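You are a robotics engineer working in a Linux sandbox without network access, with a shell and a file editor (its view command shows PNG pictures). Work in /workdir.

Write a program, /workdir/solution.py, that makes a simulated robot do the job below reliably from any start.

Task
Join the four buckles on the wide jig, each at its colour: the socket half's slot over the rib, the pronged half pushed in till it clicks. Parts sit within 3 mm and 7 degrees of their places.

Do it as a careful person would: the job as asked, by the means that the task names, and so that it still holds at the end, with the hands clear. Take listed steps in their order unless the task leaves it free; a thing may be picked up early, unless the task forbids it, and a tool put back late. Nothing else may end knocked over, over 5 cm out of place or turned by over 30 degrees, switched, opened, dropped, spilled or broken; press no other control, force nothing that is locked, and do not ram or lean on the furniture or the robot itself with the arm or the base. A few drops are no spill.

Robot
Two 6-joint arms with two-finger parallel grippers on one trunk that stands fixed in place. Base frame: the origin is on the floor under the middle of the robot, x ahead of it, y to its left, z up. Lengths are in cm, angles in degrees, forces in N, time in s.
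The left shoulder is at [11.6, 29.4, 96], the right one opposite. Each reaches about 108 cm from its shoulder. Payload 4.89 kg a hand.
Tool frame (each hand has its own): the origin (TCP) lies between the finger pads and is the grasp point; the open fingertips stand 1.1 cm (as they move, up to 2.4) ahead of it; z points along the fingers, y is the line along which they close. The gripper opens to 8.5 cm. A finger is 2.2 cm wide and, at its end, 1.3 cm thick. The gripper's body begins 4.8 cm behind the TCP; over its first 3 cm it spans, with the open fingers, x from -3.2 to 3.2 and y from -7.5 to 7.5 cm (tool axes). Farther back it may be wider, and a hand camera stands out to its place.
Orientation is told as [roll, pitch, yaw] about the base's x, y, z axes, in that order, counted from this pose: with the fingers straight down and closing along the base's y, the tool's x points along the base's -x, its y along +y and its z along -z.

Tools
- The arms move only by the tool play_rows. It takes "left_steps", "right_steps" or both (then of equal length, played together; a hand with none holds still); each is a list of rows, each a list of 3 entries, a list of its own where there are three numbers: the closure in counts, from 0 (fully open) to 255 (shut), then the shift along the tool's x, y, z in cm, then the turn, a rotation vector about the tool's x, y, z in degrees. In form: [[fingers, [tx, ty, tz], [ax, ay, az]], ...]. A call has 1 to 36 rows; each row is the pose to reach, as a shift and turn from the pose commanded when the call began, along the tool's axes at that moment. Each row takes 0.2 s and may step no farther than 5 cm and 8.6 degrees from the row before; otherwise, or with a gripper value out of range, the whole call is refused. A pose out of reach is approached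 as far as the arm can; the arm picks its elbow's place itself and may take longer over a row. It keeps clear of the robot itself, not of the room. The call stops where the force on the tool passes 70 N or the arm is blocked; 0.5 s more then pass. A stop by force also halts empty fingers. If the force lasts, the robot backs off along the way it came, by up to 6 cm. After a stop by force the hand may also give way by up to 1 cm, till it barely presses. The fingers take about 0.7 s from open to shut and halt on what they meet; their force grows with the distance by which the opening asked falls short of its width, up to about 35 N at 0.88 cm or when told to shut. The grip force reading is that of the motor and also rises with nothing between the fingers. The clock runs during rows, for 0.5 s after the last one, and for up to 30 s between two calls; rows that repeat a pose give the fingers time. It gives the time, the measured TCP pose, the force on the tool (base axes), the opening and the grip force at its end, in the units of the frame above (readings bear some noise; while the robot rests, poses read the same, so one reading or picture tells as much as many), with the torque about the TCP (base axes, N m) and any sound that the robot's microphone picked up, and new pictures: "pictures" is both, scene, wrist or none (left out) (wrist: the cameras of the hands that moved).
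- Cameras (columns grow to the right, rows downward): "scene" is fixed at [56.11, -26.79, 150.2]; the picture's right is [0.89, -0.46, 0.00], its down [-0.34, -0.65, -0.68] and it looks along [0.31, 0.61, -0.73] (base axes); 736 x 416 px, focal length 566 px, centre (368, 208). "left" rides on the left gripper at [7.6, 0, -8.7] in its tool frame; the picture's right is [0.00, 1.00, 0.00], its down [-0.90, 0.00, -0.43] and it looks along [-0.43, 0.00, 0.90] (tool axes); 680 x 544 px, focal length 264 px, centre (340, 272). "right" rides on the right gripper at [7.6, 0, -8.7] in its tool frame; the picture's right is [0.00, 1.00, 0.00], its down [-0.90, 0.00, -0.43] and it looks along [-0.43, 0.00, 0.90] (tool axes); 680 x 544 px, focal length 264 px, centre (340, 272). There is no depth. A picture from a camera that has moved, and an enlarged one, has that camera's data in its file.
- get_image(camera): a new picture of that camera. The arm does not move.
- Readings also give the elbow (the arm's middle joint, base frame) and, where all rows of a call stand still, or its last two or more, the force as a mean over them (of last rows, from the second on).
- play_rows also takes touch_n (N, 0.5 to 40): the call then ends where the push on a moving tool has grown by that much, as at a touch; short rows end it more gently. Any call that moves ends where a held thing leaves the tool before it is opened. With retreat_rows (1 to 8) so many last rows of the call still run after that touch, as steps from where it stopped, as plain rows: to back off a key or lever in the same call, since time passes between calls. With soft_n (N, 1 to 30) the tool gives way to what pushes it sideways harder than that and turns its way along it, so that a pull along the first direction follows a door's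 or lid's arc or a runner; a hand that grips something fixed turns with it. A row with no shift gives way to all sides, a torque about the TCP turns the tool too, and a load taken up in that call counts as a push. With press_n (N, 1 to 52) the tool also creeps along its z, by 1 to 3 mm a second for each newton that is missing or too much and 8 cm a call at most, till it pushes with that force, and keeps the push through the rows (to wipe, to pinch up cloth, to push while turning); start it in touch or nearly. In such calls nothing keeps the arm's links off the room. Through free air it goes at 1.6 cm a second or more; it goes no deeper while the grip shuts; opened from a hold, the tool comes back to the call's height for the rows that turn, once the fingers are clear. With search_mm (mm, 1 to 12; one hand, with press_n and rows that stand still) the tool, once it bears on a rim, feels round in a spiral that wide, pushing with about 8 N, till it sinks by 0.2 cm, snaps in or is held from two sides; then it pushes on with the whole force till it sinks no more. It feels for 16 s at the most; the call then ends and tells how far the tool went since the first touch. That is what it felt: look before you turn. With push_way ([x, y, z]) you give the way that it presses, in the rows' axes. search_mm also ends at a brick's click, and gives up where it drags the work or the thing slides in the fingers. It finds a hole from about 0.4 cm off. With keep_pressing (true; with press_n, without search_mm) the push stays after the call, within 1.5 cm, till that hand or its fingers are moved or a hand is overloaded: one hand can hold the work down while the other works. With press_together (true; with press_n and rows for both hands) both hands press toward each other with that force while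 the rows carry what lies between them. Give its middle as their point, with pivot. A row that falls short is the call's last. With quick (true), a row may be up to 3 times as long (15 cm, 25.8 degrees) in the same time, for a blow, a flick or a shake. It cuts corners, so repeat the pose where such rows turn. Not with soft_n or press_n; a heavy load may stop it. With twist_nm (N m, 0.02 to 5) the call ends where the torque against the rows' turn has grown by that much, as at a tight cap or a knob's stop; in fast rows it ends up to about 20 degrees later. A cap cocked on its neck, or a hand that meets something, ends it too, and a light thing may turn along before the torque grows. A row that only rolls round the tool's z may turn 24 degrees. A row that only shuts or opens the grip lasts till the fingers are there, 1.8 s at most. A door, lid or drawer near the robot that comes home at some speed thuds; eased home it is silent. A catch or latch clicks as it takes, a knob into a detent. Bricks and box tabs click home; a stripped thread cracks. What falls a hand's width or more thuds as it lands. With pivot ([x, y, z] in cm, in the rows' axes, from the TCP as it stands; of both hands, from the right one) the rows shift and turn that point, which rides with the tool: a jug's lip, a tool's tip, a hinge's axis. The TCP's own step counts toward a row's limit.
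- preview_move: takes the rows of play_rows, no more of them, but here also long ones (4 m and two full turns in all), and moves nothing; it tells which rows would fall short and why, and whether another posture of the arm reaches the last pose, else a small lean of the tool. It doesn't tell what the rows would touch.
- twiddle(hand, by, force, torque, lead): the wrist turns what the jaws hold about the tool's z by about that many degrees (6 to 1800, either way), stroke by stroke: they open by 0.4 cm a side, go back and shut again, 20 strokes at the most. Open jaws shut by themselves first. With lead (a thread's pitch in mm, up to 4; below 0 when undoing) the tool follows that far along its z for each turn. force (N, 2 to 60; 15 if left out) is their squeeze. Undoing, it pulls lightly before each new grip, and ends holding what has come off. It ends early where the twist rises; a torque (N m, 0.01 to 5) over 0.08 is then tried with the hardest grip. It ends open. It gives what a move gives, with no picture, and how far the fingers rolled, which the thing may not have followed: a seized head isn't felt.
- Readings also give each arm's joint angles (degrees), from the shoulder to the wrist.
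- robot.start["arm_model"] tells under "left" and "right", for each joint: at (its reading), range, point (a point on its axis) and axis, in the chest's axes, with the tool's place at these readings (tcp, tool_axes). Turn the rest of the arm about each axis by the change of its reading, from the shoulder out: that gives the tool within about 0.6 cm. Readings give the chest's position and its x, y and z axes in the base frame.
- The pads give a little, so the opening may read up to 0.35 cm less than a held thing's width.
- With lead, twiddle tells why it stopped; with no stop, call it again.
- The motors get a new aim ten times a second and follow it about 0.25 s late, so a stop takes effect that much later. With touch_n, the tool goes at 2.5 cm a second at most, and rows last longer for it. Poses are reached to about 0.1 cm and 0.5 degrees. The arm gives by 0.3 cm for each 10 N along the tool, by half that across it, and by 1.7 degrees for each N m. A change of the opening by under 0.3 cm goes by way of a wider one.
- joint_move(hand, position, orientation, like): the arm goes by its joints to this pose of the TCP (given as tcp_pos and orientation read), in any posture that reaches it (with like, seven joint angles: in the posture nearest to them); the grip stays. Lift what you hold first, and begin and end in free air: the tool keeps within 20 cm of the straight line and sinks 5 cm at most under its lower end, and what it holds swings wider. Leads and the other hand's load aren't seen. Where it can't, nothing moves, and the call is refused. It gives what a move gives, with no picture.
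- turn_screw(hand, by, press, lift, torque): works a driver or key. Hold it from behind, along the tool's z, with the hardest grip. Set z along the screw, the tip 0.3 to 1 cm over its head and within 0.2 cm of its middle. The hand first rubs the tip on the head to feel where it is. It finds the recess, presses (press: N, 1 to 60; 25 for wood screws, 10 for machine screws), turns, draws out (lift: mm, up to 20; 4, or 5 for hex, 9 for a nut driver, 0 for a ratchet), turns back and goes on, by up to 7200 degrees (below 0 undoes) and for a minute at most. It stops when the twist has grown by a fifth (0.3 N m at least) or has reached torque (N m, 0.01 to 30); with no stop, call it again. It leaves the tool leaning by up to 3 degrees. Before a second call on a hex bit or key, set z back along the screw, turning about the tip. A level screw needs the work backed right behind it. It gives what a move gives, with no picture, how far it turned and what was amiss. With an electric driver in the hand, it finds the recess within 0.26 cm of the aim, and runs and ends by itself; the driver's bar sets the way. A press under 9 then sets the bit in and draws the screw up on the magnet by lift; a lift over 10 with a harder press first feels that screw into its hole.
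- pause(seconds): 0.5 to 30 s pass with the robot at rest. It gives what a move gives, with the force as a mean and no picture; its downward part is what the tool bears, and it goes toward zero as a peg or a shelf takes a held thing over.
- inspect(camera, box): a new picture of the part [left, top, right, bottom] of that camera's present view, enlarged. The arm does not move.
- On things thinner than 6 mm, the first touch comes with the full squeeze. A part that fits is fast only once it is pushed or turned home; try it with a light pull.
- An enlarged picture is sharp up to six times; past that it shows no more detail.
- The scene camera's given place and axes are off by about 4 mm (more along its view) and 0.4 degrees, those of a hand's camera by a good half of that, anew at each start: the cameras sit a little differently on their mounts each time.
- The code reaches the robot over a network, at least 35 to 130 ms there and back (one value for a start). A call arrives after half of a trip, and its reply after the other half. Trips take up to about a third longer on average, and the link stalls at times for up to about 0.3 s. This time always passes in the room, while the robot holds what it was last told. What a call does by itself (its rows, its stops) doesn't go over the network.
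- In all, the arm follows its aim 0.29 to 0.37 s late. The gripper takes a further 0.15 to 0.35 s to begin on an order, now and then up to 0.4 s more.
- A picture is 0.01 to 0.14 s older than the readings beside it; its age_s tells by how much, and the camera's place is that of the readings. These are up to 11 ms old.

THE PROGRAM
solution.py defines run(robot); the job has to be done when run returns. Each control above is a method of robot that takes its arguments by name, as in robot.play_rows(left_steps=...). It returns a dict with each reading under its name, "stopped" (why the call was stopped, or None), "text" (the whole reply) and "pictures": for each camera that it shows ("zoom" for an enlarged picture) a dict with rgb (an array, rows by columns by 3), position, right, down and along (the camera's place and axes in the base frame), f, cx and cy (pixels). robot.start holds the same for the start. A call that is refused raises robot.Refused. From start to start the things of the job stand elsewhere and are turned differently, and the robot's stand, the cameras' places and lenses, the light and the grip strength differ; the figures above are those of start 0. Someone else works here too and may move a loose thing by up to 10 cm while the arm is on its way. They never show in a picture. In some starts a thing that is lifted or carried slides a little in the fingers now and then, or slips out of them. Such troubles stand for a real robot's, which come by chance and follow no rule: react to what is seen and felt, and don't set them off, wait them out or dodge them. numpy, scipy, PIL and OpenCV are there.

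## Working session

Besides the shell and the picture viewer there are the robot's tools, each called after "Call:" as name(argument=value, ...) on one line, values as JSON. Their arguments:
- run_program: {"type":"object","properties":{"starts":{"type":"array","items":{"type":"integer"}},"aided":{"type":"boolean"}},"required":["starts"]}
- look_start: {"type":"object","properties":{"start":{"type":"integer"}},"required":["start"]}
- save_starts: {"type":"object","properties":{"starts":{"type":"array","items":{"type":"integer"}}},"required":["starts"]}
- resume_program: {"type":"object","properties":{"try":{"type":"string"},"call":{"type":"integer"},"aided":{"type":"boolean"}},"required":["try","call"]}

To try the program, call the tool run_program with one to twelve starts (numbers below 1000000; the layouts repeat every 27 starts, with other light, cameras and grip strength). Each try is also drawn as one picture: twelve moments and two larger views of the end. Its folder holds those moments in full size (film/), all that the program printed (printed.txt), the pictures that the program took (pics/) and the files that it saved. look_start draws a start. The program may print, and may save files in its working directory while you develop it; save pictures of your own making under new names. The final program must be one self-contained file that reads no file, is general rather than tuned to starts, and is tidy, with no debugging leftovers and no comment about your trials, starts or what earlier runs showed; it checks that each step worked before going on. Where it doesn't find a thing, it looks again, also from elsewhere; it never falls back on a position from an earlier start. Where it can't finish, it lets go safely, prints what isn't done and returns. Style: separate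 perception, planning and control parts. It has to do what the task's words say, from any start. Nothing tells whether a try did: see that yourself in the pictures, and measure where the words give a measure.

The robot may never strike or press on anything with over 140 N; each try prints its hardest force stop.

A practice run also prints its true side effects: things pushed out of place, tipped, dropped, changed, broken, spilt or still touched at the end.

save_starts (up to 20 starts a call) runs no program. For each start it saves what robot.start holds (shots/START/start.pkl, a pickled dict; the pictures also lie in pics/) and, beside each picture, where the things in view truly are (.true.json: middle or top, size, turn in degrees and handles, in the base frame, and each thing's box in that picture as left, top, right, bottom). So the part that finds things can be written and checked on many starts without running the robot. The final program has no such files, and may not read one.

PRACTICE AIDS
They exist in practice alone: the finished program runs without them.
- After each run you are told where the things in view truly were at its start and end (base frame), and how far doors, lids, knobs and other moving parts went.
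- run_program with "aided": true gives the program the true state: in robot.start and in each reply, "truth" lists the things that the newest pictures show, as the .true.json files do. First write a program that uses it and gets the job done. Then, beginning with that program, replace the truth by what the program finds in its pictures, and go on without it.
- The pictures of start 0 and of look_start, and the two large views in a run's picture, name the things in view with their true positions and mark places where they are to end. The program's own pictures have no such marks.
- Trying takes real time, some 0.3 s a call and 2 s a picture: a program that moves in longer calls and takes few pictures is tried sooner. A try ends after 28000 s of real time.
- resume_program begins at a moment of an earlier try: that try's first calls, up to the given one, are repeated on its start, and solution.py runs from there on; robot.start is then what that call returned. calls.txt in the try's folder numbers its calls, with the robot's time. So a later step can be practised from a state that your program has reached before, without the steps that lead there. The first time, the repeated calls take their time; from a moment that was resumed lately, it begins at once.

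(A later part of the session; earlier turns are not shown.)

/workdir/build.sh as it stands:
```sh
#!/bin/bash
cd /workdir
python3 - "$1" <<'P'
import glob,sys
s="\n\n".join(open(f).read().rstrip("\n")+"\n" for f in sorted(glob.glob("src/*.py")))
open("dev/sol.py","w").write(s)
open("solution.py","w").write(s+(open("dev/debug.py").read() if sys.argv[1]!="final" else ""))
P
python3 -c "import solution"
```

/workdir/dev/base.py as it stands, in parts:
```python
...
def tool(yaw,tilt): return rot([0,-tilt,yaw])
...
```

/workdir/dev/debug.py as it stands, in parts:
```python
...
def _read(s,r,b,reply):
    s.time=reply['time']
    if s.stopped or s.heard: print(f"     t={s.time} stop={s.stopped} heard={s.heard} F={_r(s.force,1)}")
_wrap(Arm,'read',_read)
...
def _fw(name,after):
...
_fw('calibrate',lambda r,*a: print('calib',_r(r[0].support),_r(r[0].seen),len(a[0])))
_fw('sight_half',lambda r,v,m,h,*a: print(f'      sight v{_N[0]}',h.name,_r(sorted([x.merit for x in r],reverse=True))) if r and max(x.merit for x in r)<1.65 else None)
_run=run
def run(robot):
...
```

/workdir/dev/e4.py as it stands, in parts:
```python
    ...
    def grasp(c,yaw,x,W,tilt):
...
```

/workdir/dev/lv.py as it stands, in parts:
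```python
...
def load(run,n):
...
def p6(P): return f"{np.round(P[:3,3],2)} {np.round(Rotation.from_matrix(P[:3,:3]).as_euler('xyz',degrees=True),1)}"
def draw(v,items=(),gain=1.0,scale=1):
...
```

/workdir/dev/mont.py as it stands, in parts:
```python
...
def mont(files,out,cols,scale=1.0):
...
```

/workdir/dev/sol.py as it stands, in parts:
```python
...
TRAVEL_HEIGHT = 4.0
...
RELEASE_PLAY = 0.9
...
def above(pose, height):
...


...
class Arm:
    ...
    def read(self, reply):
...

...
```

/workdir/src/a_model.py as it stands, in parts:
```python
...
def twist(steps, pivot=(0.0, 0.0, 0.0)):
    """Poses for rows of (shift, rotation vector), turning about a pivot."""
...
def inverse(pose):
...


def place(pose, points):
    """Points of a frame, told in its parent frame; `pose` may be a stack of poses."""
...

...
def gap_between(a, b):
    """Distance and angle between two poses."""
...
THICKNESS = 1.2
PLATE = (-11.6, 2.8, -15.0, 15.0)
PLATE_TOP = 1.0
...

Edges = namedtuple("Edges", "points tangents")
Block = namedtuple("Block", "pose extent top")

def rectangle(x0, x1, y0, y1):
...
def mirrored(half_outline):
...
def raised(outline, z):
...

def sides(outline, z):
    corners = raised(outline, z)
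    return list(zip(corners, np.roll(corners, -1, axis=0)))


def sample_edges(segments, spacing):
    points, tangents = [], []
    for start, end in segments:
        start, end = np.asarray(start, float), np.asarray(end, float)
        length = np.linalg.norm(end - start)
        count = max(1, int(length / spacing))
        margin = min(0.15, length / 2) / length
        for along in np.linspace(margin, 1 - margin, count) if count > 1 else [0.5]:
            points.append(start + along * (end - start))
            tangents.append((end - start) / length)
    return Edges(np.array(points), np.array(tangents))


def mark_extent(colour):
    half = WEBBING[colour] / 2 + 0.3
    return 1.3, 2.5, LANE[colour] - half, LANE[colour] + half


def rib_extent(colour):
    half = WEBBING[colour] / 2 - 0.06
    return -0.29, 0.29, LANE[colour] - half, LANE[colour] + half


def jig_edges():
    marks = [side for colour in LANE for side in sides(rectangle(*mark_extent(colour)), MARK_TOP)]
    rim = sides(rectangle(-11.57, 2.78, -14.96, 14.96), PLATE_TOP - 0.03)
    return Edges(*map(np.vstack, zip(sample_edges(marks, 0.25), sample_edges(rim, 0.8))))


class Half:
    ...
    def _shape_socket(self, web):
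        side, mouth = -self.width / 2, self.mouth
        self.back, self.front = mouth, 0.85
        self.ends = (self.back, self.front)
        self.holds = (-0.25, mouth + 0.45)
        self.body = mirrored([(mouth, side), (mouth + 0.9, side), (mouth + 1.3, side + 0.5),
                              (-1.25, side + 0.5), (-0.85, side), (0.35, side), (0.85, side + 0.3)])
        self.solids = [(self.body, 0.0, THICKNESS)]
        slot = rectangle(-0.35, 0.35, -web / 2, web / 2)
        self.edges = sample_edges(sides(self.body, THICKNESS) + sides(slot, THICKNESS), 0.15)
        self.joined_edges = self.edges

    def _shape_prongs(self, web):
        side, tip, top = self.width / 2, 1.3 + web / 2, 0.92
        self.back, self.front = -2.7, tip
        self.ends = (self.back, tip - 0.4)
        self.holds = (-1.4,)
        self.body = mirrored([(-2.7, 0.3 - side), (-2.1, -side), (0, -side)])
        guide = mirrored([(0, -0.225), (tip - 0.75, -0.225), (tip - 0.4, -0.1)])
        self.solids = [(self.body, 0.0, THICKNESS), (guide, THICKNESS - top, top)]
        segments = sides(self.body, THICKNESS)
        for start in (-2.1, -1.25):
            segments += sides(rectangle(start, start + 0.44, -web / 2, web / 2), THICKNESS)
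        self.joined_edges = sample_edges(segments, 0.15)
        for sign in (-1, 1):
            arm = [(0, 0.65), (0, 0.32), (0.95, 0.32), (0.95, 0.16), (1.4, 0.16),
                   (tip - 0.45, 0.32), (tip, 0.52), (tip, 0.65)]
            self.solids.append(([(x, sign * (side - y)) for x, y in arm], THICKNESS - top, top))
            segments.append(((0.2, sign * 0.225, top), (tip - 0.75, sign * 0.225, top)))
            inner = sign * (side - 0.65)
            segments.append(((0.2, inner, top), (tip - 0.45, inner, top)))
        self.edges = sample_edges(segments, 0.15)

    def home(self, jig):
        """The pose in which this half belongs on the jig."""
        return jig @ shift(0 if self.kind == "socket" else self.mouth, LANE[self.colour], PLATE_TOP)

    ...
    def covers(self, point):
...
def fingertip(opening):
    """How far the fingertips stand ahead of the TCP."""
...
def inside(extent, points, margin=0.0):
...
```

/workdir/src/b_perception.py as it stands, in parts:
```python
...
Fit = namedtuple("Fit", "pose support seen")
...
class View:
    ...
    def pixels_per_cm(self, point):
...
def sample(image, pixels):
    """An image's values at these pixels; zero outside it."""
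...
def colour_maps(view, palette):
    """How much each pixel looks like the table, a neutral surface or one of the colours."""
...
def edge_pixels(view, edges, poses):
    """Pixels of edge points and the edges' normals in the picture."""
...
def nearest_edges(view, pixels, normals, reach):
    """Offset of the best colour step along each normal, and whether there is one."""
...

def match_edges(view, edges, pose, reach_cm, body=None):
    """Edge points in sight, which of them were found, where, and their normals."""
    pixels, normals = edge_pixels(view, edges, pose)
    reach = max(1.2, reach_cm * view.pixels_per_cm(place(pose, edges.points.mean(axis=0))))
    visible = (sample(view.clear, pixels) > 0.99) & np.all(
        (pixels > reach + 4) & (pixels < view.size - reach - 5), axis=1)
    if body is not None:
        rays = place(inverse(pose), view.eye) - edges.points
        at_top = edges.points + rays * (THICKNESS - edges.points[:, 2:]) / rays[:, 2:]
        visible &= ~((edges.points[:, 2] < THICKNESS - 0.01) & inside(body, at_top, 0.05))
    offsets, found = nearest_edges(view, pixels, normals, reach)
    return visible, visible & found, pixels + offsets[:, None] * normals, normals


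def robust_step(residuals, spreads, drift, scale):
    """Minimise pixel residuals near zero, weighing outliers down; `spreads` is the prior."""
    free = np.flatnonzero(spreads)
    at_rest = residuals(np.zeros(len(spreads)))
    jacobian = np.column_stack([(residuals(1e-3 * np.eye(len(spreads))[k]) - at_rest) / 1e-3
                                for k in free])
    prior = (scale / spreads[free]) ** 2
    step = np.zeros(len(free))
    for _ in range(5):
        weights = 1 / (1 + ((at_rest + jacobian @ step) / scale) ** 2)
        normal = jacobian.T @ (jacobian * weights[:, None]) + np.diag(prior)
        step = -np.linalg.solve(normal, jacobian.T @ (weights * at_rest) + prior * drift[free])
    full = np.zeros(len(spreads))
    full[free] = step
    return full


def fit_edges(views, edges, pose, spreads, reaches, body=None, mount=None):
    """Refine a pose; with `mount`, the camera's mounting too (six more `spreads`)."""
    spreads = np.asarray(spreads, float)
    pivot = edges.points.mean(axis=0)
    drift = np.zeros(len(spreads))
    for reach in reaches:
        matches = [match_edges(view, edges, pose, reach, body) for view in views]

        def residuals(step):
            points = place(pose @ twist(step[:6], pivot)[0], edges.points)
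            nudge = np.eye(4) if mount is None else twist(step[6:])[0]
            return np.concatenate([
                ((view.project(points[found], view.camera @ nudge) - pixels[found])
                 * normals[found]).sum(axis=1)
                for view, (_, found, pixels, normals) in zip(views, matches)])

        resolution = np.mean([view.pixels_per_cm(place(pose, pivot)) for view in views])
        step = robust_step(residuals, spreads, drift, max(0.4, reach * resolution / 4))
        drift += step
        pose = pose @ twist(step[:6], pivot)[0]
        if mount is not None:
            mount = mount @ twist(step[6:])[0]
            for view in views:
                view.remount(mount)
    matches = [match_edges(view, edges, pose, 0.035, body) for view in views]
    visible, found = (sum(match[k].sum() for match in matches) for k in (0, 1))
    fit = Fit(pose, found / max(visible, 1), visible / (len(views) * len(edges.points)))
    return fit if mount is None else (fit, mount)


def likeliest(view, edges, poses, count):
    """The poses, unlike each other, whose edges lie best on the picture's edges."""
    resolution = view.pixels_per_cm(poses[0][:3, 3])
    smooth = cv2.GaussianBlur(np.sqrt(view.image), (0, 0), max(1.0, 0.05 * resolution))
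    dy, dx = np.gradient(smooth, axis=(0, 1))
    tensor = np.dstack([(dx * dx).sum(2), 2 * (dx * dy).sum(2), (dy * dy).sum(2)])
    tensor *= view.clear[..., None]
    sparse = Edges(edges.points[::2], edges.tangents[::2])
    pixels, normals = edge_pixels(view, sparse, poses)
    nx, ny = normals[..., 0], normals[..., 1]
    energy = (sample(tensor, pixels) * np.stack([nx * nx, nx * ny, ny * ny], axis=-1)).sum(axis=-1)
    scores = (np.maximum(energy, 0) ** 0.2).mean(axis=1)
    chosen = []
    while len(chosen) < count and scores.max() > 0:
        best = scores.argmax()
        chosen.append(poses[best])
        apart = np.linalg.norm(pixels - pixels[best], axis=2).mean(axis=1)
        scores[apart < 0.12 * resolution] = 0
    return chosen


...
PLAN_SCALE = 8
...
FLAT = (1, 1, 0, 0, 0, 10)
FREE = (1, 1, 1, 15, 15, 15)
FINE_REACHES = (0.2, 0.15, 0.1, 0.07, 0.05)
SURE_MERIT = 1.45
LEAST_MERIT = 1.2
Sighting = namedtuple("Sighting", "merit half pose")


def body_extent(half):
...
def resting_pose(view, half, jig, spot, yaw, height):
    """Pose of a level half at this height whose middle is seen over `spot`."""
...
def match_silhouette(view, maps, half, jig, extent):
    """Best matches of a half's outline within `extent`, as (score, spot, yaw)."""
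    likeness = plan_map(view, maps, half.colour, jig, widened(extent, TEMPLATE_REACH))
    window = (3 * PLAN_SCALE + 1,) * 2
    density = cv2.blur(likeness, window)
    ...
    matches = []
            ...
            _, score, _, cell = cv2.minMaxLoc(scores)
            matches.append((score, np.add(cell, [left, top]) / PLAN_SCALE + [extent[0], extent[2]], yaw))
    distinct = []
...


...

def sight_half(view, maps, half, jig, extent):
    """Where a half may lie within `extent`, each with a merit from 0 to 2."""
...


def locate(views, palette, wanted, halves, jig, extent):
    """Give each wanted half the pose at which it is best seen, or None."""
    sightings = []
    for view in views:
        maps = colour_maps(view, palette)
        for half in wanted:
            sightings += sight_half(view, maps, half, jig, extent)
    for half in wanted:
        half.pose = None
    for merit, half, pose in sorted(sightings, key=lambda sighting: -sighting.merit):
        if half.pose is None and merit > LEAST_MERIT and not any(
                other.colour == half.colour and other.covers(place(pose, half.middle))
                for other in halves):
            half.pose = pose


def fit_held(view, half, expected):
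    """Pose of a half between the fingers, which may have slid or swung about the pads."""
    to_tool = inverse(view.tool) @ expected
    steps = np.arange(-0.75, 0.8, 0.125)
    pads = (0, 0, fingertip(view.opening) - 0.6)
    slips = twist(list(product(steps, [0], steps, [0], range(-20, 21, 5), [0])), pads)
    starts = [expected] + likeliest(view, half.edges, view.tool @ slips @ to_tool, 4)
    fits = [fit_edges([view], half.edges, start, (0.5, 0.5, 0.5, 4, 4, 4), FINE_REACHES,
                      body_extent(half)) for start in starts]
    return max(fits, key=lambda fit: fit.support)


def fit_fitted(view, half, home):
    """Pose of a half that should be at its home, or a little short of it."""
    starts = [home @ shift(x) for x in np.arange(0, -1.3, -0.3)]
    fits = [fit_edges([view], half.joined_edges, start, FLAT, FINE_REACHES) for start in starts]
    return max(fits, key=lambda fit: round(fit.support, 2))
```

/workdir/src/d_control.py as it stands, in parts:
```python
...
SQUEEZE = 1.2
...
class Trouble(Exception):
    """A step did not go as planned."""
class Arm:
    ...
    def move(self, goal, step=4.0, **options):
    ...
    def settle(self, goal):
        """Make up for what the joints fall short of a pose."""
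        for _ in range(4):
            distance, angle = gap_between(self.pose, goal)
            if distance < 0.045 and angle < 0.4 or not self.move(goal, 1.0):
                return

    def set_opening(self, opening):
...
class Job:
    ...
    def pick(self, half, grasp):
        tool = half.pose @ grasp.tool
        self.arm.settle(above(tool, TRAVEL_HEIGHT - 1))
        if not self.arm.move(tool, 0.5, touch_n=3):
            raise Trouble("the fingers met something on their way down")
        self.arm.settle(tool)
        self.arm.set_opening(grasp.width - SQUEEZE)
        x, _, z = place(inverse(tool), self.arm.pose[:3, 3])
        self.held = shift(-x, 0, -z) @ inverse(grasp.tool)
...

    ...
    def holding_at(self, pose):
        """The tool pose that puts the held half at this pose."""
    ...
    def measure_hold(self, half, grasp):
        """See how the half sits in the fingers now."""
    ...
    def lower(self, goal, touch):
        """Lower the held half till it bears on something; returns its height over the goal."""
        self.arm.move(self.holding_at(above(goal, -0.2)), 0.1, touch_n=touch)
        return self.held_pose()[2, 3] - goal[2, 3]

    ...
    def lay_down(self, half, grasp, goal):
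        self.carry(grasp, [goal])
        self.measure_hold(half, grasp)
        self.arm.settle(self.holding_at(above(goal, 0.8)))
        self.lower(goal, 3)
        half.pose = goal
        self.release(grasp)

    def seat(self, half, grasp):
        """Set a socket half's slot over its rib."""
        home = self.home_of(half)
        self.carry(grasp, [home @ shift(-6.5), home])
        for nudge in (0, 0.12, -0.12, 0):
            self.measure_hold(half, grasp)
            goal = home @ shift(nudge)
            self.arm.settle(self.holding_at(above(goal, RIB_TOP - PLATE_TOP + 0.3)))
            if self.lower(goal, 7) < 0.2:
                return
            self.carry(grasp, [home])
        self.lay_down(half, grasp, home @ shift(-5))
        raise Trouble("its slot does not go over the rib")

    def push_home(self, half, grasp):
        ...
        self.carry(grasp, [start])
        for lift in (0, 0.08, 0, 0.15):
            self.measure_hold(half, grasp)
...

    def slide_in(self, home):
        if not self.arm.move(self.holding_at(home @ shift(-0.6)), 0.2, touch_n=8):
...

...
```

View /workdir/dev/m1.png

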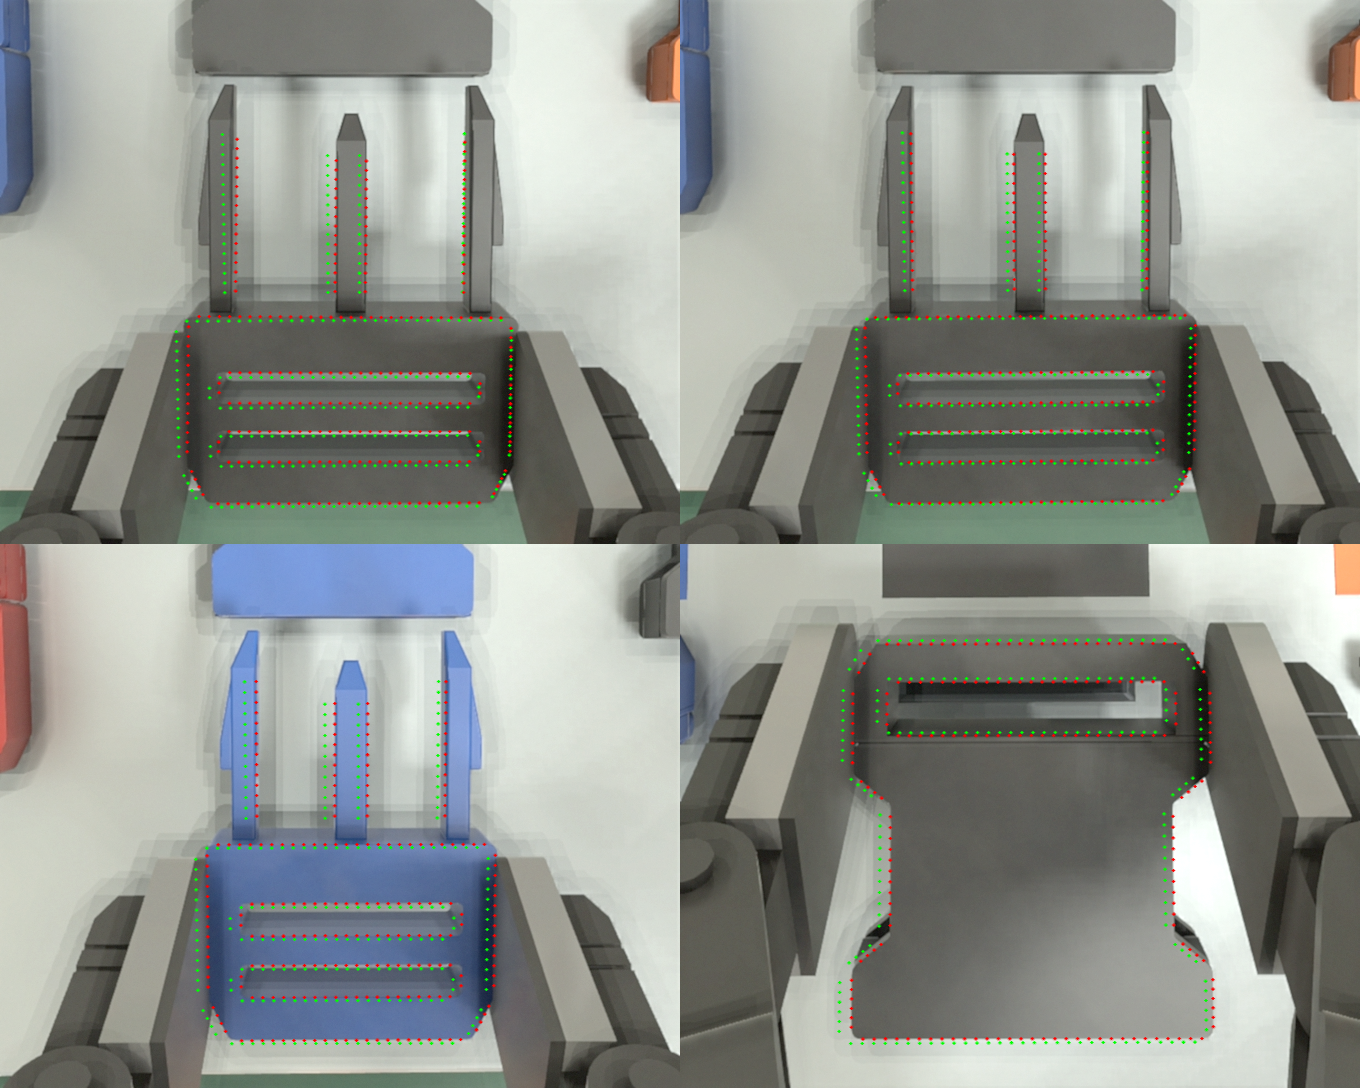

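```bash
cd /workdir; python3 - <<'E'
p='src/a_model.py'; s=open(p).read()
s=s.replace('''Edges = namedtuple("Edges", "points tangents")
''','''# An edge point's wall is the height of the outer face below it, or minus that of the one above.
Edges = namedtuple("Edges", "points tangents walls")
''')
old=s[s.index("def sides("):s.index("def mark_extent")]
new='''def sides(outline, z):
    corners = raised(outline, z)
    return [(start, end, 0.0) for start, end in zip(corners, np.roll(corners, -1, axis=0))]


def wall(start, end, bottom, top):
    """Top and foot of an upright face, seen from outside as running from left to right."""
    return [((*start, z), (*end, z), height)
            for z, height in ((top, top - bottom), (bottom, bottom - top))]


def walls(outline, bottom, top):
    return [edge for start, end in zip(outline, outline[1:] + outline[:1])
            for edge in wall(start, end, bottom, top)]


def sample_edges(segments, spacing):
    samples = []
    for start, end, height in segments:
        start, end = np.asarray(start, float), np.asarray(end, float)
        length = np.linalg.norm(end - start)
        count = max(1, int(length / spacing))
        margin = min(0.15, length / 2) / length
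        for along in np.linspace(margin, 1 - margin, count) if count > 1 else [0.5]:
            samples.append((start + along * (end - start), (end - start) / length, height))
    return Edges(*map(np.array, zip(*samples)))


'''
s=s.replace(old,new)
s=s.replace("return Edges(*map(np.vstack, zip(","return Edges(*map(np.concatenate, zip(")
s=s.replace('''        self.edges = sample_edges(sides(self.body, THICKNESS) + sides(slot, THICKNESS), 0.15)
''','''        self.edges = sample_edges(walls(self.body, 0.0, THICKNESS) + sides(slot, THICKNESS), 0.15)
''')
old=s[s.index("    def _shape_prongs"):s.index("    def home(")]
new='''    def _shape_prongs(self, web):
        side, tip, bottom, top = self.width / 2, 1.3 + web / 2, 0.28, 0.92
        self.back, self.front = -2.7, tip
        self.ends = (self.back, tip - 0.4)
        self.holds = (-1.4,)
        self.body = mirrored([(-2.7, 0.3 - side), (-2.1, -side), (0, -side)])
        guide = mirrored([(0, -0.225), (tip - 0.75, -0.225), (tip - 0.4, -0.1)])
        arm = [(0, 0.65), (0, 0.32), (0.95, 0.32), (0.95, 0.16), (1.4, 0.16),
               (tip - 0.45, 0.32), (tip, 0.52), (tip, 0.65)]
        arms = [[(x, sign * (side - y)) for x, y in arm] for sign in (-1, 1)]
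        self.solids = [(self.body, 0.0, THICKNESS)] + [(prong, bottom, top) for prong in [guide] + arms]
        segments = walls(self.body, 0.0, THICKNESS)
        for start in (-2.1, -1.25):
            segments += sides(rectangle(start, start + 0.44, -web / 2, web / 2), THICKNESS)
        self.joined_edges = sample_edges(segments, 0.15)
        for y, length in ((-0.225, tip - 0.75), (side - 0.65, tip - 0.45), (0.32 - side, 0.95)):
            segments += wall((0.1, y), (length, y), bottom, top)
            segments += wall((length, -y), (0.1, -y), bottom, top)
        self.edges = sample_edges(segments, 0.15)

'''
s=s.replace(old,new)
open(p,'w').write(s)

p='src/b_perception.py'; s=open(p).read()
old=s[s.index("def match_edges("):s.index("def robust_step")]
new='''def plain_edges(view, edges, pose, body=None):
    """The edges that show from this view: not behind the body, nor blurred into a wall's foot."""
    rays = place(inverse(pose), view.eye) - edges.points
    outward = np.cross(edges.tangents, (0, 0, 1))
    shown = abs(edges.walls) * (outward * rays).sum(axis=1) / np.linalg.norm(rays, axis=1)
    plain = np.where(edges.walls < 0, shown > 0.015, (shown < 0.015) | (shown > 0.15))
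    if body is not None:
        at_top = edges.points + rays * (THICKNESS - edges.points[:, 2:]) / rays[:, 2:]
        plain &= ~((edges.points[:, 2] < THICKNESS - 0.01) & inside(body, at_top, -0.02))
    return plain


def match_edges(view, edges, pose, reach_cm, body=None):
    """Edge points in sight, which of them were found, where, and their normals."""
    pixels, normals = edge_pixels(view, edges, pose)
    reach = max(1.2, reach_cm * view.pixels_per_cm(place(pose, edges.points.mean(axis=0))))
    visible = plain_edges(view, edges, pose, body) & (sample(view.clear, pixels) > 0.99) & np.all(
        (pixels > reach + 4) & (pixels < view.size - reach - 5), axis=1)
    offsets, found = nearest_edges(view, pixels, normals, reach)
    return visible, visible & found, pixels + offsets[:, None] * normals, normals


'''
s=s.replace(old,new)
s=s.replace('''    fit = Fit(pose, found / max(visible, 1), visible / (len(views) * len(edges.points)))
''','''    plain = sum(plain_edges(view, edges, pose, body).sum() for view in views)
    fit = Fit(pose, found / max(visible, 1), visible / plain)
''')
s=s.replace('''    sparse = Edges(edges.points[::2], edges.tangents[::2])
    pixels, normals = edge_pixels(view, sparse, poses)
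''','''    sparse = np.flatnonzero(plain_edges(view, edges, poses[len(poses) // 2]))[::2]
    pixels, normals = edge_pixels(view, Edges(*(column[sparse] for column in edges)), poses)
''')
open(p,'w').write(s)
E
./build.sh dev; cd dev; cat > t7.py <<'E'
from lv import *
from mont import mont
names={9:('red','socket'),12:('blue','socket'),15:('black','socket'),18:('orange','socket'),21:('red','pronged'),24:('blue','pronged'),27:('black','pronged'),35:('black','pronged'),43:('black','pronged'),51:('black','pronged'),59:('black','pronged'),62:('orange','pronged')}
ims=[]
for n,k in names.items():
    d=load(9,n); v=d['v']; h=d['H'][k]
    e=v.tool@d['held']; o=[]
    for sp in [(.5,.5,.5,4,4,4),(.3,.2,.3,.15,4,.15),(.5,.5,0,0,0,2)]:
        f=fit_edges([v],h.edges,e,sp,FINE_REACHES,body_extent(h)); o.append(p6(inverse(e)@f.pose)+f" {f.support:.2f} {f.seen:.2f}")
        if sp[0]==.3 and n in(9,15,21,27,59,62):
            vis,found,_,_=match_edges(v,h.edges,f.pose,.035,body_extent(h))
            ims.append(draw(v,[(Edges(*(c[found] for c in h.edges)),f.pose,(0,255,0)),(Edges(*(c[vis&~found] for c in h.edges)),f.pose,(0,0,255))],1.3))
    print(n,k,*o,sep=' | ')
mont(ims,'m1.png',3,.9)
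E
python3 t7.py; head -c 1500 ../runs/009_start14/calls.txt
```

```text
9 | ('red', 'socket') | [ 0.09 -0.09  0.  ] [ 0.  -0.3 -0.1] 0.99 0.87 | [ 0.09 -0.09  0.  ] [ 0.  -0.3 -0.1] 0.99 0.87 | [ 0.08 -0.09 -0.  ] [-0.   0.  -0.1] 0.99 0.87
12 | ('blue', 'socket') | [ 0.02 -0.12  0.01] [-0.5  0.  -0.2] 0.99 0.88 | [ 0.02 -0.11  0.01] [-0.1  0.1 -0.2] 0.99 0.88 | [ 0.02 -0.11  0.  ] [ 0.   0.  -0.3] 0.99 0.88
15 | ('black', 'socket') | [ 0.01 -0.13  0.  ] [-0.3 -2.7 -0. ] 0.98 0.89 | [ 0.01 -0.13  0.  ] [-0.1 -2.7 -0.1] 0.98 0.89 | [-0.01 -0.13 -0.  ] [ 0.   0.  -0.1] 0.78 0.89
18 | ('orange', 'socket') | [ 0.06 -0.1  -0.01] [-0.2 -0.   0.1] 0.98 0.91 | [ 0.06 -0.1  -0.01] [-0.1 -0.   0. ] 0.99 0.91 | [ 0.06 -0.1   0.  ] [0. 0. 0.] 0.98 0.91
21 | ('red', 'pronged') | [ 0.07 -0.04  0.  ] [ 0.6 -0.1  0.2] 1.00 0.86 | [ 0.07 -0.05  0.  ] [ 0.1 -0.2  0.2] 1.00 0.86 | [ 0.06 -0.05  0.  ] [-0.   0.   0.3] 1.00 0.86
24 | ('blue', 'pronged') | [ 0.03 -0.11 -0.04] [ 0.8  0.3 -0.1] 0.97 0.88 | [ 0.03 -0.12 -0.04] [0.1 0.3 0. ] 0.97 0.88 | [ 0.04 -0.12 -0.  ] [0.  0.  0.1] 0.98 0.88
27 | ('black', 'pronged') | [ 0.03 -0.1  -0.04] [-0.   0.6 -0.3] 0.97 0.90 | [ 0.03 -0.1  -0.04] [-0.   0.6 -0.2] 0.97 0.90 | [ 0.05 -0.1   0.  ] [ 0.   0.  -0.3] 0.97 0.89
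35 | ('black', 'pronged') | [-0.05 -0.12 -0.02] [-0.4  0.9 -0.1] 0.98 0.90 | [-0.05 -0.11 -0.02] [-0.1  0.8 -0.1] 0.97 0.90 | [-0.04 -0.11  0.  ] [ 0.   0.  -0.2] 0.98 0.90
43 | ('black', 'pronged') | [ 0.01 -0.08 -0.04] [-0.5  0.6  0. ] 0.97 0.89 | [ 0.01 -0.08 -0.04] [-0.2  0.6 -0. ] 0.97 0.89 | [ 0.03 -0.08  0.  ] [ 0.   0.  -0.1] 0.97 0.89
51 | ('black', 'pronged') | [ 0.05 -0.11 -0.01] [-0.1  0.6  0.1] 0.98 0.90 | [ 0.05 -0.11 -0.01] [-0.   0.6  0.1] 0.98 0.90 | [ 0.05 -0.11  0.  ] [-0.   0.   0.1] 0.98 0.90
59 | ('black', 'pronged') | [ 0.01 -0.09 -0.05] [0.4 0.6 0.2] 0.97 0.90 | [ 0.01 -0.09 -0.05] [0.1 0.6 0.2] 0.97 0.90 | [ 0.03 -0.09 -0.  ] [-0.   0.   0.2] 0.98 0.90
62 | ('orange', 'pronged') | [ 0.05 -0.09  0.01] [ 0.3 -0.6  0.3] 1.00 0.91 | [ 0.05 -0.09  0.01] [ 0.1 -0.6  0.2] 1.00 0.91 | [ 0.04 -0.09  0.  ] [0.  0.  0.2] 1.00 0.91
1 2.3 s play_rows
2 5.0 s play_rows
3 5.1 s get_image
4 7.9 s play_rows
5 7.9 s get_image
6 11.1 s play_rows
7 11.1 s get_image
8 15.9 s play_rows
9 17.0 s play_rows
10 17.1 s get_image
11 21.4 s play_rows
12 21.5 s get_image
13 26.6 s play_rows
14 28.6 s play_rows
15 28.7 s inspect
16 28.8 s inspect
17 51.3 s play_rows
18 51.4 s inspect
19 53.1 s play_rows
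20 54.2 s play_rows
21 55.4 s play_rows
22 56.5 s play_rows
23 58.6 s play_rows
24 60.3 s play_rows
25 61.6 s play_rows
26 63.9 s play_rows
27 65.4 s play_rows
28 65.5 s inspect
29 67.0 s play_rows
30 68.3 s play_rows
31 69.4 s play_rows
32 70.5 s play_rows
33 74.6 s play_rows
34 76.3 s play_rows
35 77.7 s play_rows
36 77.7 s inspect
37 82.8 s play_rows
38 85.3 s play_rows
39 85.4 s inspect
40 86.9 s play_rows
41 88.0 s play_rows
42 89.1 s play_rows
43 90.2 s play_rows
44 92.5 s play_rows
45 93.6 s play_rows
46 94.7 s play_rows
47 95.8 s play_rows
48 96.9 s play_rows
49 98.9 s play_rows
50 100.2 s play_rows
51 102.1 s play_rows
52 103.6 s play_rows
53 103.7 s inspect
54 105.2 s play_rows
55 106.3 s play_rows
56 110.2 s play_rows
57 111.9 s play_rows
58 113.2 s play_rows
59 113.3 s inspect
60 115.8 s play_rows
61 115.9 s inspect
62 117.8 s play_rows
63 119.0 s play_rows
64 121.2 s play_rows
65 122.4 s play_rows
66 124.3 s play_rows
67 125.6 s play_rows
68 127.5 s play_rows
69 129.0 s play_rows
70 129.1 s inspect
71 130.6 s play_rows
72 131.7 s play_rows
73 132.8 s play_rows
74 133.9 s play_rows
75 137.7 s play_rows
76 139.4
```

View /workdir/dev/m1.png

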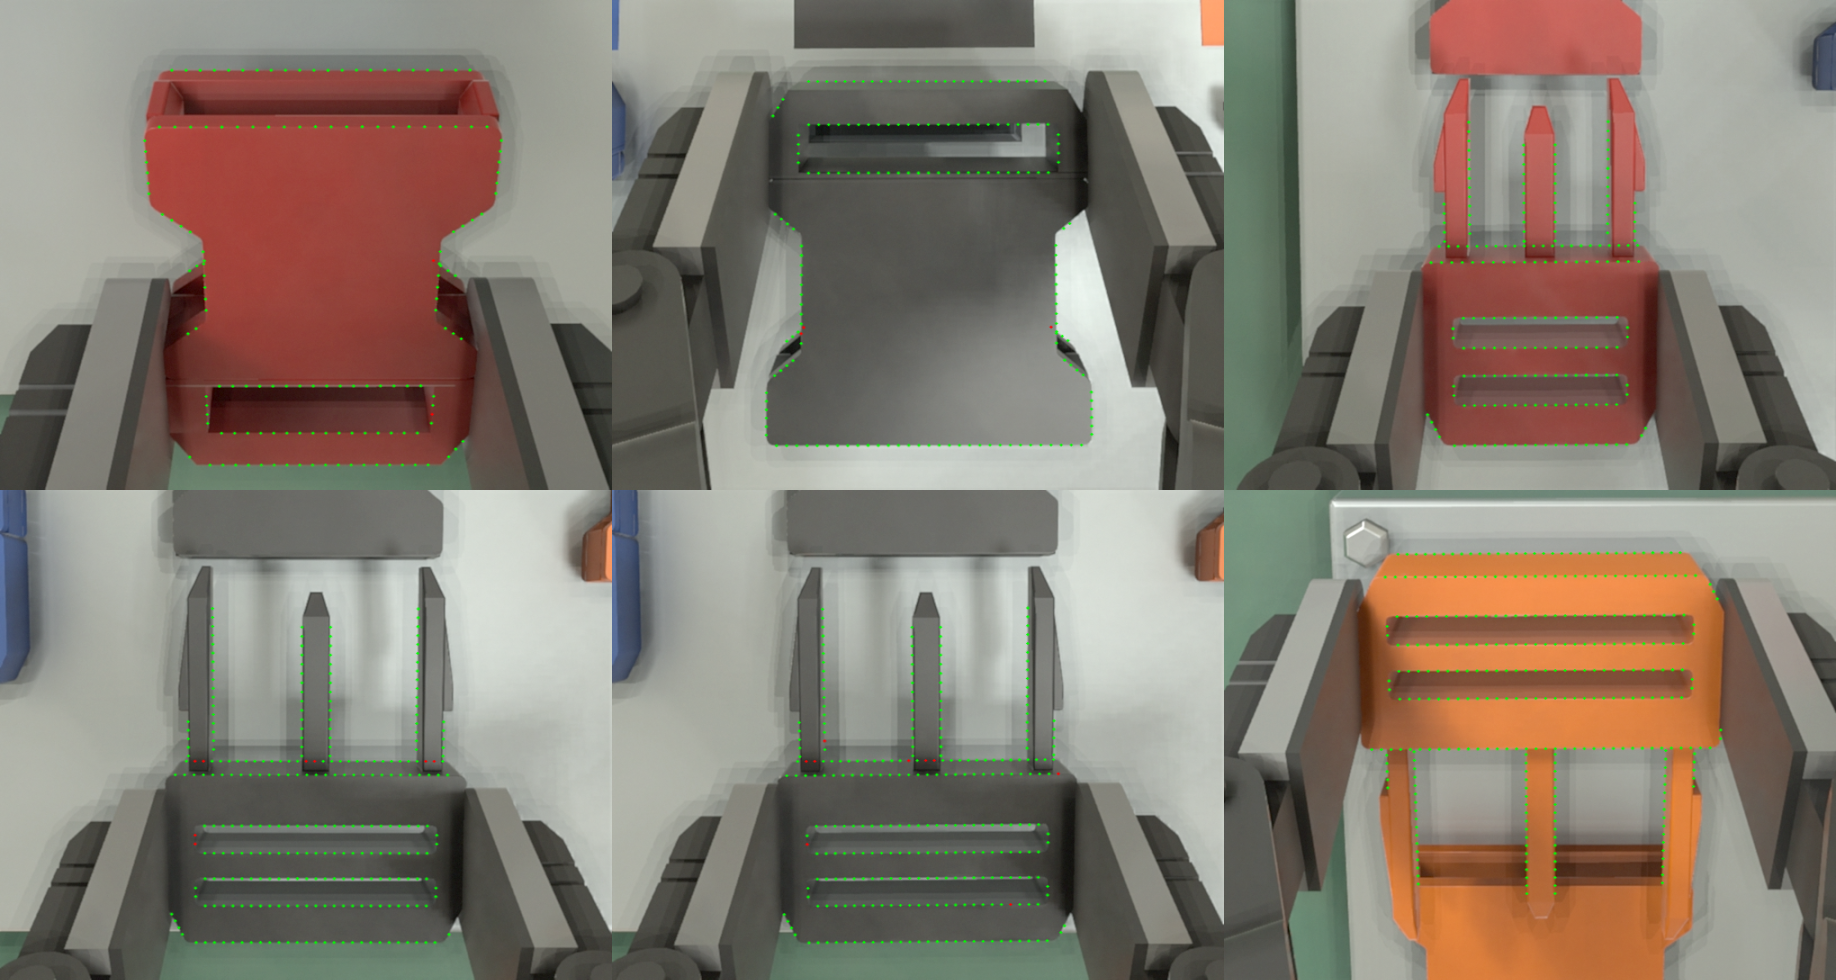

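```bash
cd /workdir; python3 - <<'E'
p='src/b_perception.py'; s=open(p).read()
old=s[s.index("def sight_half("):s.index("def fit_fitted(")]
new='''def locate(views, palette, wanted, halves, jig, extent):
    """Give each wanted half the pose at which it is best seen, or None."""
    def taken(half, point):
        return any(other.colour == half.colour and other.covers(point) for other in halves)

    matches = []
    for view in views:
        maps = colour_maps(view, palette)
        for half in wanted:
            half.pose = None
            matches += match_silhouette(view, maps, half, jig, extent)
    sightings = []
    for fitter, handicap, least in ((fit_level, 0.0, SURE_MERIT), (fit_leaning, 0.08, LEAST_MERIT)):
        for match in matches:
            if match.half.pose is None and not taken(match.half, place(jig, (*match.spot, 0))):
                fit = fitter(match, jig)
                sightings.append((match.score + fit.support * fit.seen - handicap, match.half, fit.pose))
        for merit, half, pose in sorted(sightings, key=lambda sighting: -sighting[0]):
            if half.pose is None and merit > least and not taken(half, place(pose, half.middle)):
                half.pose = pose


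def fit_held(view, half, expected):
    """Pose of a half between the fingers, which may have slid or swung about the pads."""
    to_tool = inverse(view.tool) @ expected
    steps = np.arange(-0.75, 0.8, 0.125)
    pads = (0, 0, fingertip(view.opening) - 0.6)
    slips = twist(list(product(steps, [0], steps, [0], range(-20, 21, 5), [0])), pads)
    starts = [expected] + likeliest(view, half.edges, view.tool @ slips @ to_tool, 4)
    closing = abs(to_tool[1, :3])
    spreads = np.hstack([0.3 - 0.1 * closing, 0.2 + 4 * closing])
    fits = [fit_edges([view], half.edges, start, spreads, FINE_REACHES, body_extent(half))
            for start in starts]
    return max(fits, key=lambda fit: round(fit.support, 2))


'''
s=s.replace(old,new)
s=s.replace('''Sighting = namedtuple("Sighting", "merit half pose")
''','''Match = namedtuple("Match", "score view half spot yaw")
''').replace("SURE_MERIT = 1.45","SURE_MERIT = 1.5")
s=s.replace('''    """Best matches of a half's outline within `extent`, as (score, spot, yaw)."""''','''    """The best few matches of a half's outline within `extent`."""''')
old=s[s.index("            matches.append((score, np.add(cell"):s.index("def locate(")]
new='''            found = np.add(cell, [left, top]) / PLAN_SCALE + [extent[0], extent[2]]
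            matches.append(Match(score, view, half, found, yaw))
    distinct = []
    for match in sorted(matches, key=lambda match: -match.score):
        if match.score > 0.45 and len(distinct) < 4 and all(
                np.linalg.norm(match.spot - other.spot) > 2
                or abs((match.yaw - other.yaw + 180) % 360 - 180) > 30 for other in distinct):
            distinct.append(match)
    return distinct


def fit_level(match, jig):
    """Fit a half that lies level on the table or on the plate."""
    _, view, half, spot, yaw = match
    pose = resting_pose(view, half, jig, spot, yaw, PLATE_TOP if inside(PLATE, spot) else 0.0)
    steps = np.arange(-0.3, 0.31, 0.1)
    nearby = twist(list(product(steps, steps, [0], [0], [0], range(-6, 7, 3))), half.middle)
    fits = [fit_edges([view], half.edges, start, FLAT, FINE_REACHES[1:], body_extent(half))
            for start in likeliest(view, half.edges, pose @ nearby, 2) or [pose]]
    return max(fits, key=lambda fit: fit.support)


def fit_leaning(match, jig):
    """Fit a half that may lie aslant on something."""
    _, view, half, spot, yaw = match
    steps, leans = (-0.3, -0.15, 0, 0.15, 0.3), (-24, -12, 0, 12, 24)
    nearby = twist(list(product(steps, steps, [0], leans, leans, (-6, 0, 6))), half.middle)
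    poses = [resting_pose(view, half, jig, spot, yaw, height) for height in np.arange(0.4, 2.5, 0.5)]
    starts = [start for pose in poses for start in likeliest(view, half.edges, pose @ nearby, 2)]
    fits = [fit_edges([view], half.edges, start, FREE, (0.25,) + FINE_REACHES, body_extent(half))
            for start in starts or poses[:1]]
    return max(fits, key=lambda fit: fit.support)


'''
s=s.replace(old,new)
open(p,'w').write(s)

p='src/d_control.py'; s=open(p).read()
s=s.replace('''        for _ in range(4):
            distance, angle = gap_between(self.pose, goal)
            if distance < 0.045 and angle < 0.4 or not self.move(goal, 1.0):
''','''        for _ in range(4):
            distance, angle = gap_between(self.pose, goal)
            if (distance < 0.06 and angle < 0.5) or not self.move(goal, 1.0):
''')
s=s.replace('''        self.arm.settle(above(tool, TRAVEL_HEIGHT - 1))
        if not self.arm.move(tool, 0.5, touch_n=3):
            raise Trouble("the fingers met something on their way down")
        self.arm.settle(tool)
        self.arm.set_opening(grasp.width - SQUEEZE)
        x, _, z''','''        for waypoint in (above(tool, 1.5), tool):
            if not self.arm.move(waypoint, 0.5, touch_n=3):
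                raise Trouble("the fingers met something on their way down")
        self.grip(half, grasp)

    def grip(self, half, grasp):
        tool = half.pose @ grasp.tool
        self.arm.settle(tool)
        self.arm.set_opening(grasp.width - SQUEEZE)
        x, _, z''')
s=s.replace("self.arm.move(self.holding_at(above(goal, -0.2)), 0.1, touch_n=touch)","self.arm.move(self.holding_at(above(goal, -0.45)), 0.1, touch_n=touch)")
s=s.replace("if self.lower(goal, 7) < 0.2:","if self.lower(goal, 6) < 0.4:")
old=s[s.index("        for lift in (0, 0.08, 0, 0.15):"):s.index("    def slide_in")]
new='''        self.measure_hold(half, grasp)
        self.arm.settle(self.holding_at(above(start, 0.6)))
        level = self.lower(start, 3)
        for lift in (0, 0, 0.1):
            if self.slide_in(above(home, level + lift)):
                return
            self.arm.move(self.holding_at(above(start, level)), 0.3, touch_n=15)
            self.grip_afresh(half, grasp, start)
            level = 0.0
            self.arm.settle(self.holding_at(start))
        raise Trouble("it does not click in")

    def grip_afresh(self, half, grasp, pose):
        """Let a half that stands at this pose come to lie flat, and take it again."""
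        self.arm.set_opening(grasp.width + RELEASE_PLAY)
        half.pose = pose
        self.grip(half, grasp)
        self.measure_hold(half, grasp)

'''
s=s.replace(old,new)
open(p,'w').write(s)
p='dev/debug.py'; s=open(p).read()
i=s.index("_fw('sight_half'"); j=s.index("_run=run")
s=s[:i]+'''_M=[]
_fw('fit_level',lambda r,m,j: _M.append((m.half.name,'L',round(m.score,2),round(float(r.support*r.seen),2))))
_fw('fit_leaning',lambda r,m,j: _M.append((m.half.name,'T',round(m.score,2),round(float(r.support*r.seen),2))))
def _loc(r,views,pal,wanted,*a):
    for h in wanted:
        m=sorted([x[1:] for x in _M if x[0]==h.name],key=lambda x:-x[1]-x[2])
        if not m or sum(m[0][1:])<1.65 or m[0][0]=='T': print(f'      sight v{_N[0]}',h.name,m[:4])
    _M.clear()
_fw('locate',_loc)
'''+s[j:]
s=s.replace("stop={s.stopped}","stop={'TOUCH' if 'as much as was asked' in str(s.stopped) else s.stopped}")
open(p,'w').write(s)
E
./build.sh dev; cd dev; cat > t8.py <<'E'
from lv import *
import time
d=load(9,6); vs=[d['v'],load(9,7)['v']]; H=list(d['H'].values())
t=time.time(); locate(vs,d['palette'],H,H,d['jig'],(-35,4.8,-38,30)); print(time.time()-t)
for h in H: print(h.name,p6(inverse(d['jig'])@h.pose))
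E
python3 t8.py
```

```text
9.93463659286499
red socket half [-15.72  -4.61   0.  ] [ 0.   0.  24.3]
blue socket half [-16.43  12.36   0.  ] [ 0.   0.  13.5]
black socket half [-12.87 -15.9    0.  ] [0.  0.  2.5]
orange socket half [-13.73   3.13   0.  ] [0. 0. 1.]
red pronged half [-26.39   3.6    0.  ] [ 0.   0.  27.8]
blue pronged half [-26.8  -16.12   0.  ] [ 0.   0.  10.7]
black pronged half [-16.29  21.43   0.  ] [ 0.   0.  14.5]
orange pronged half [-27.07  -3.98   0.  ] [ 0.   0.  -6.7]
```

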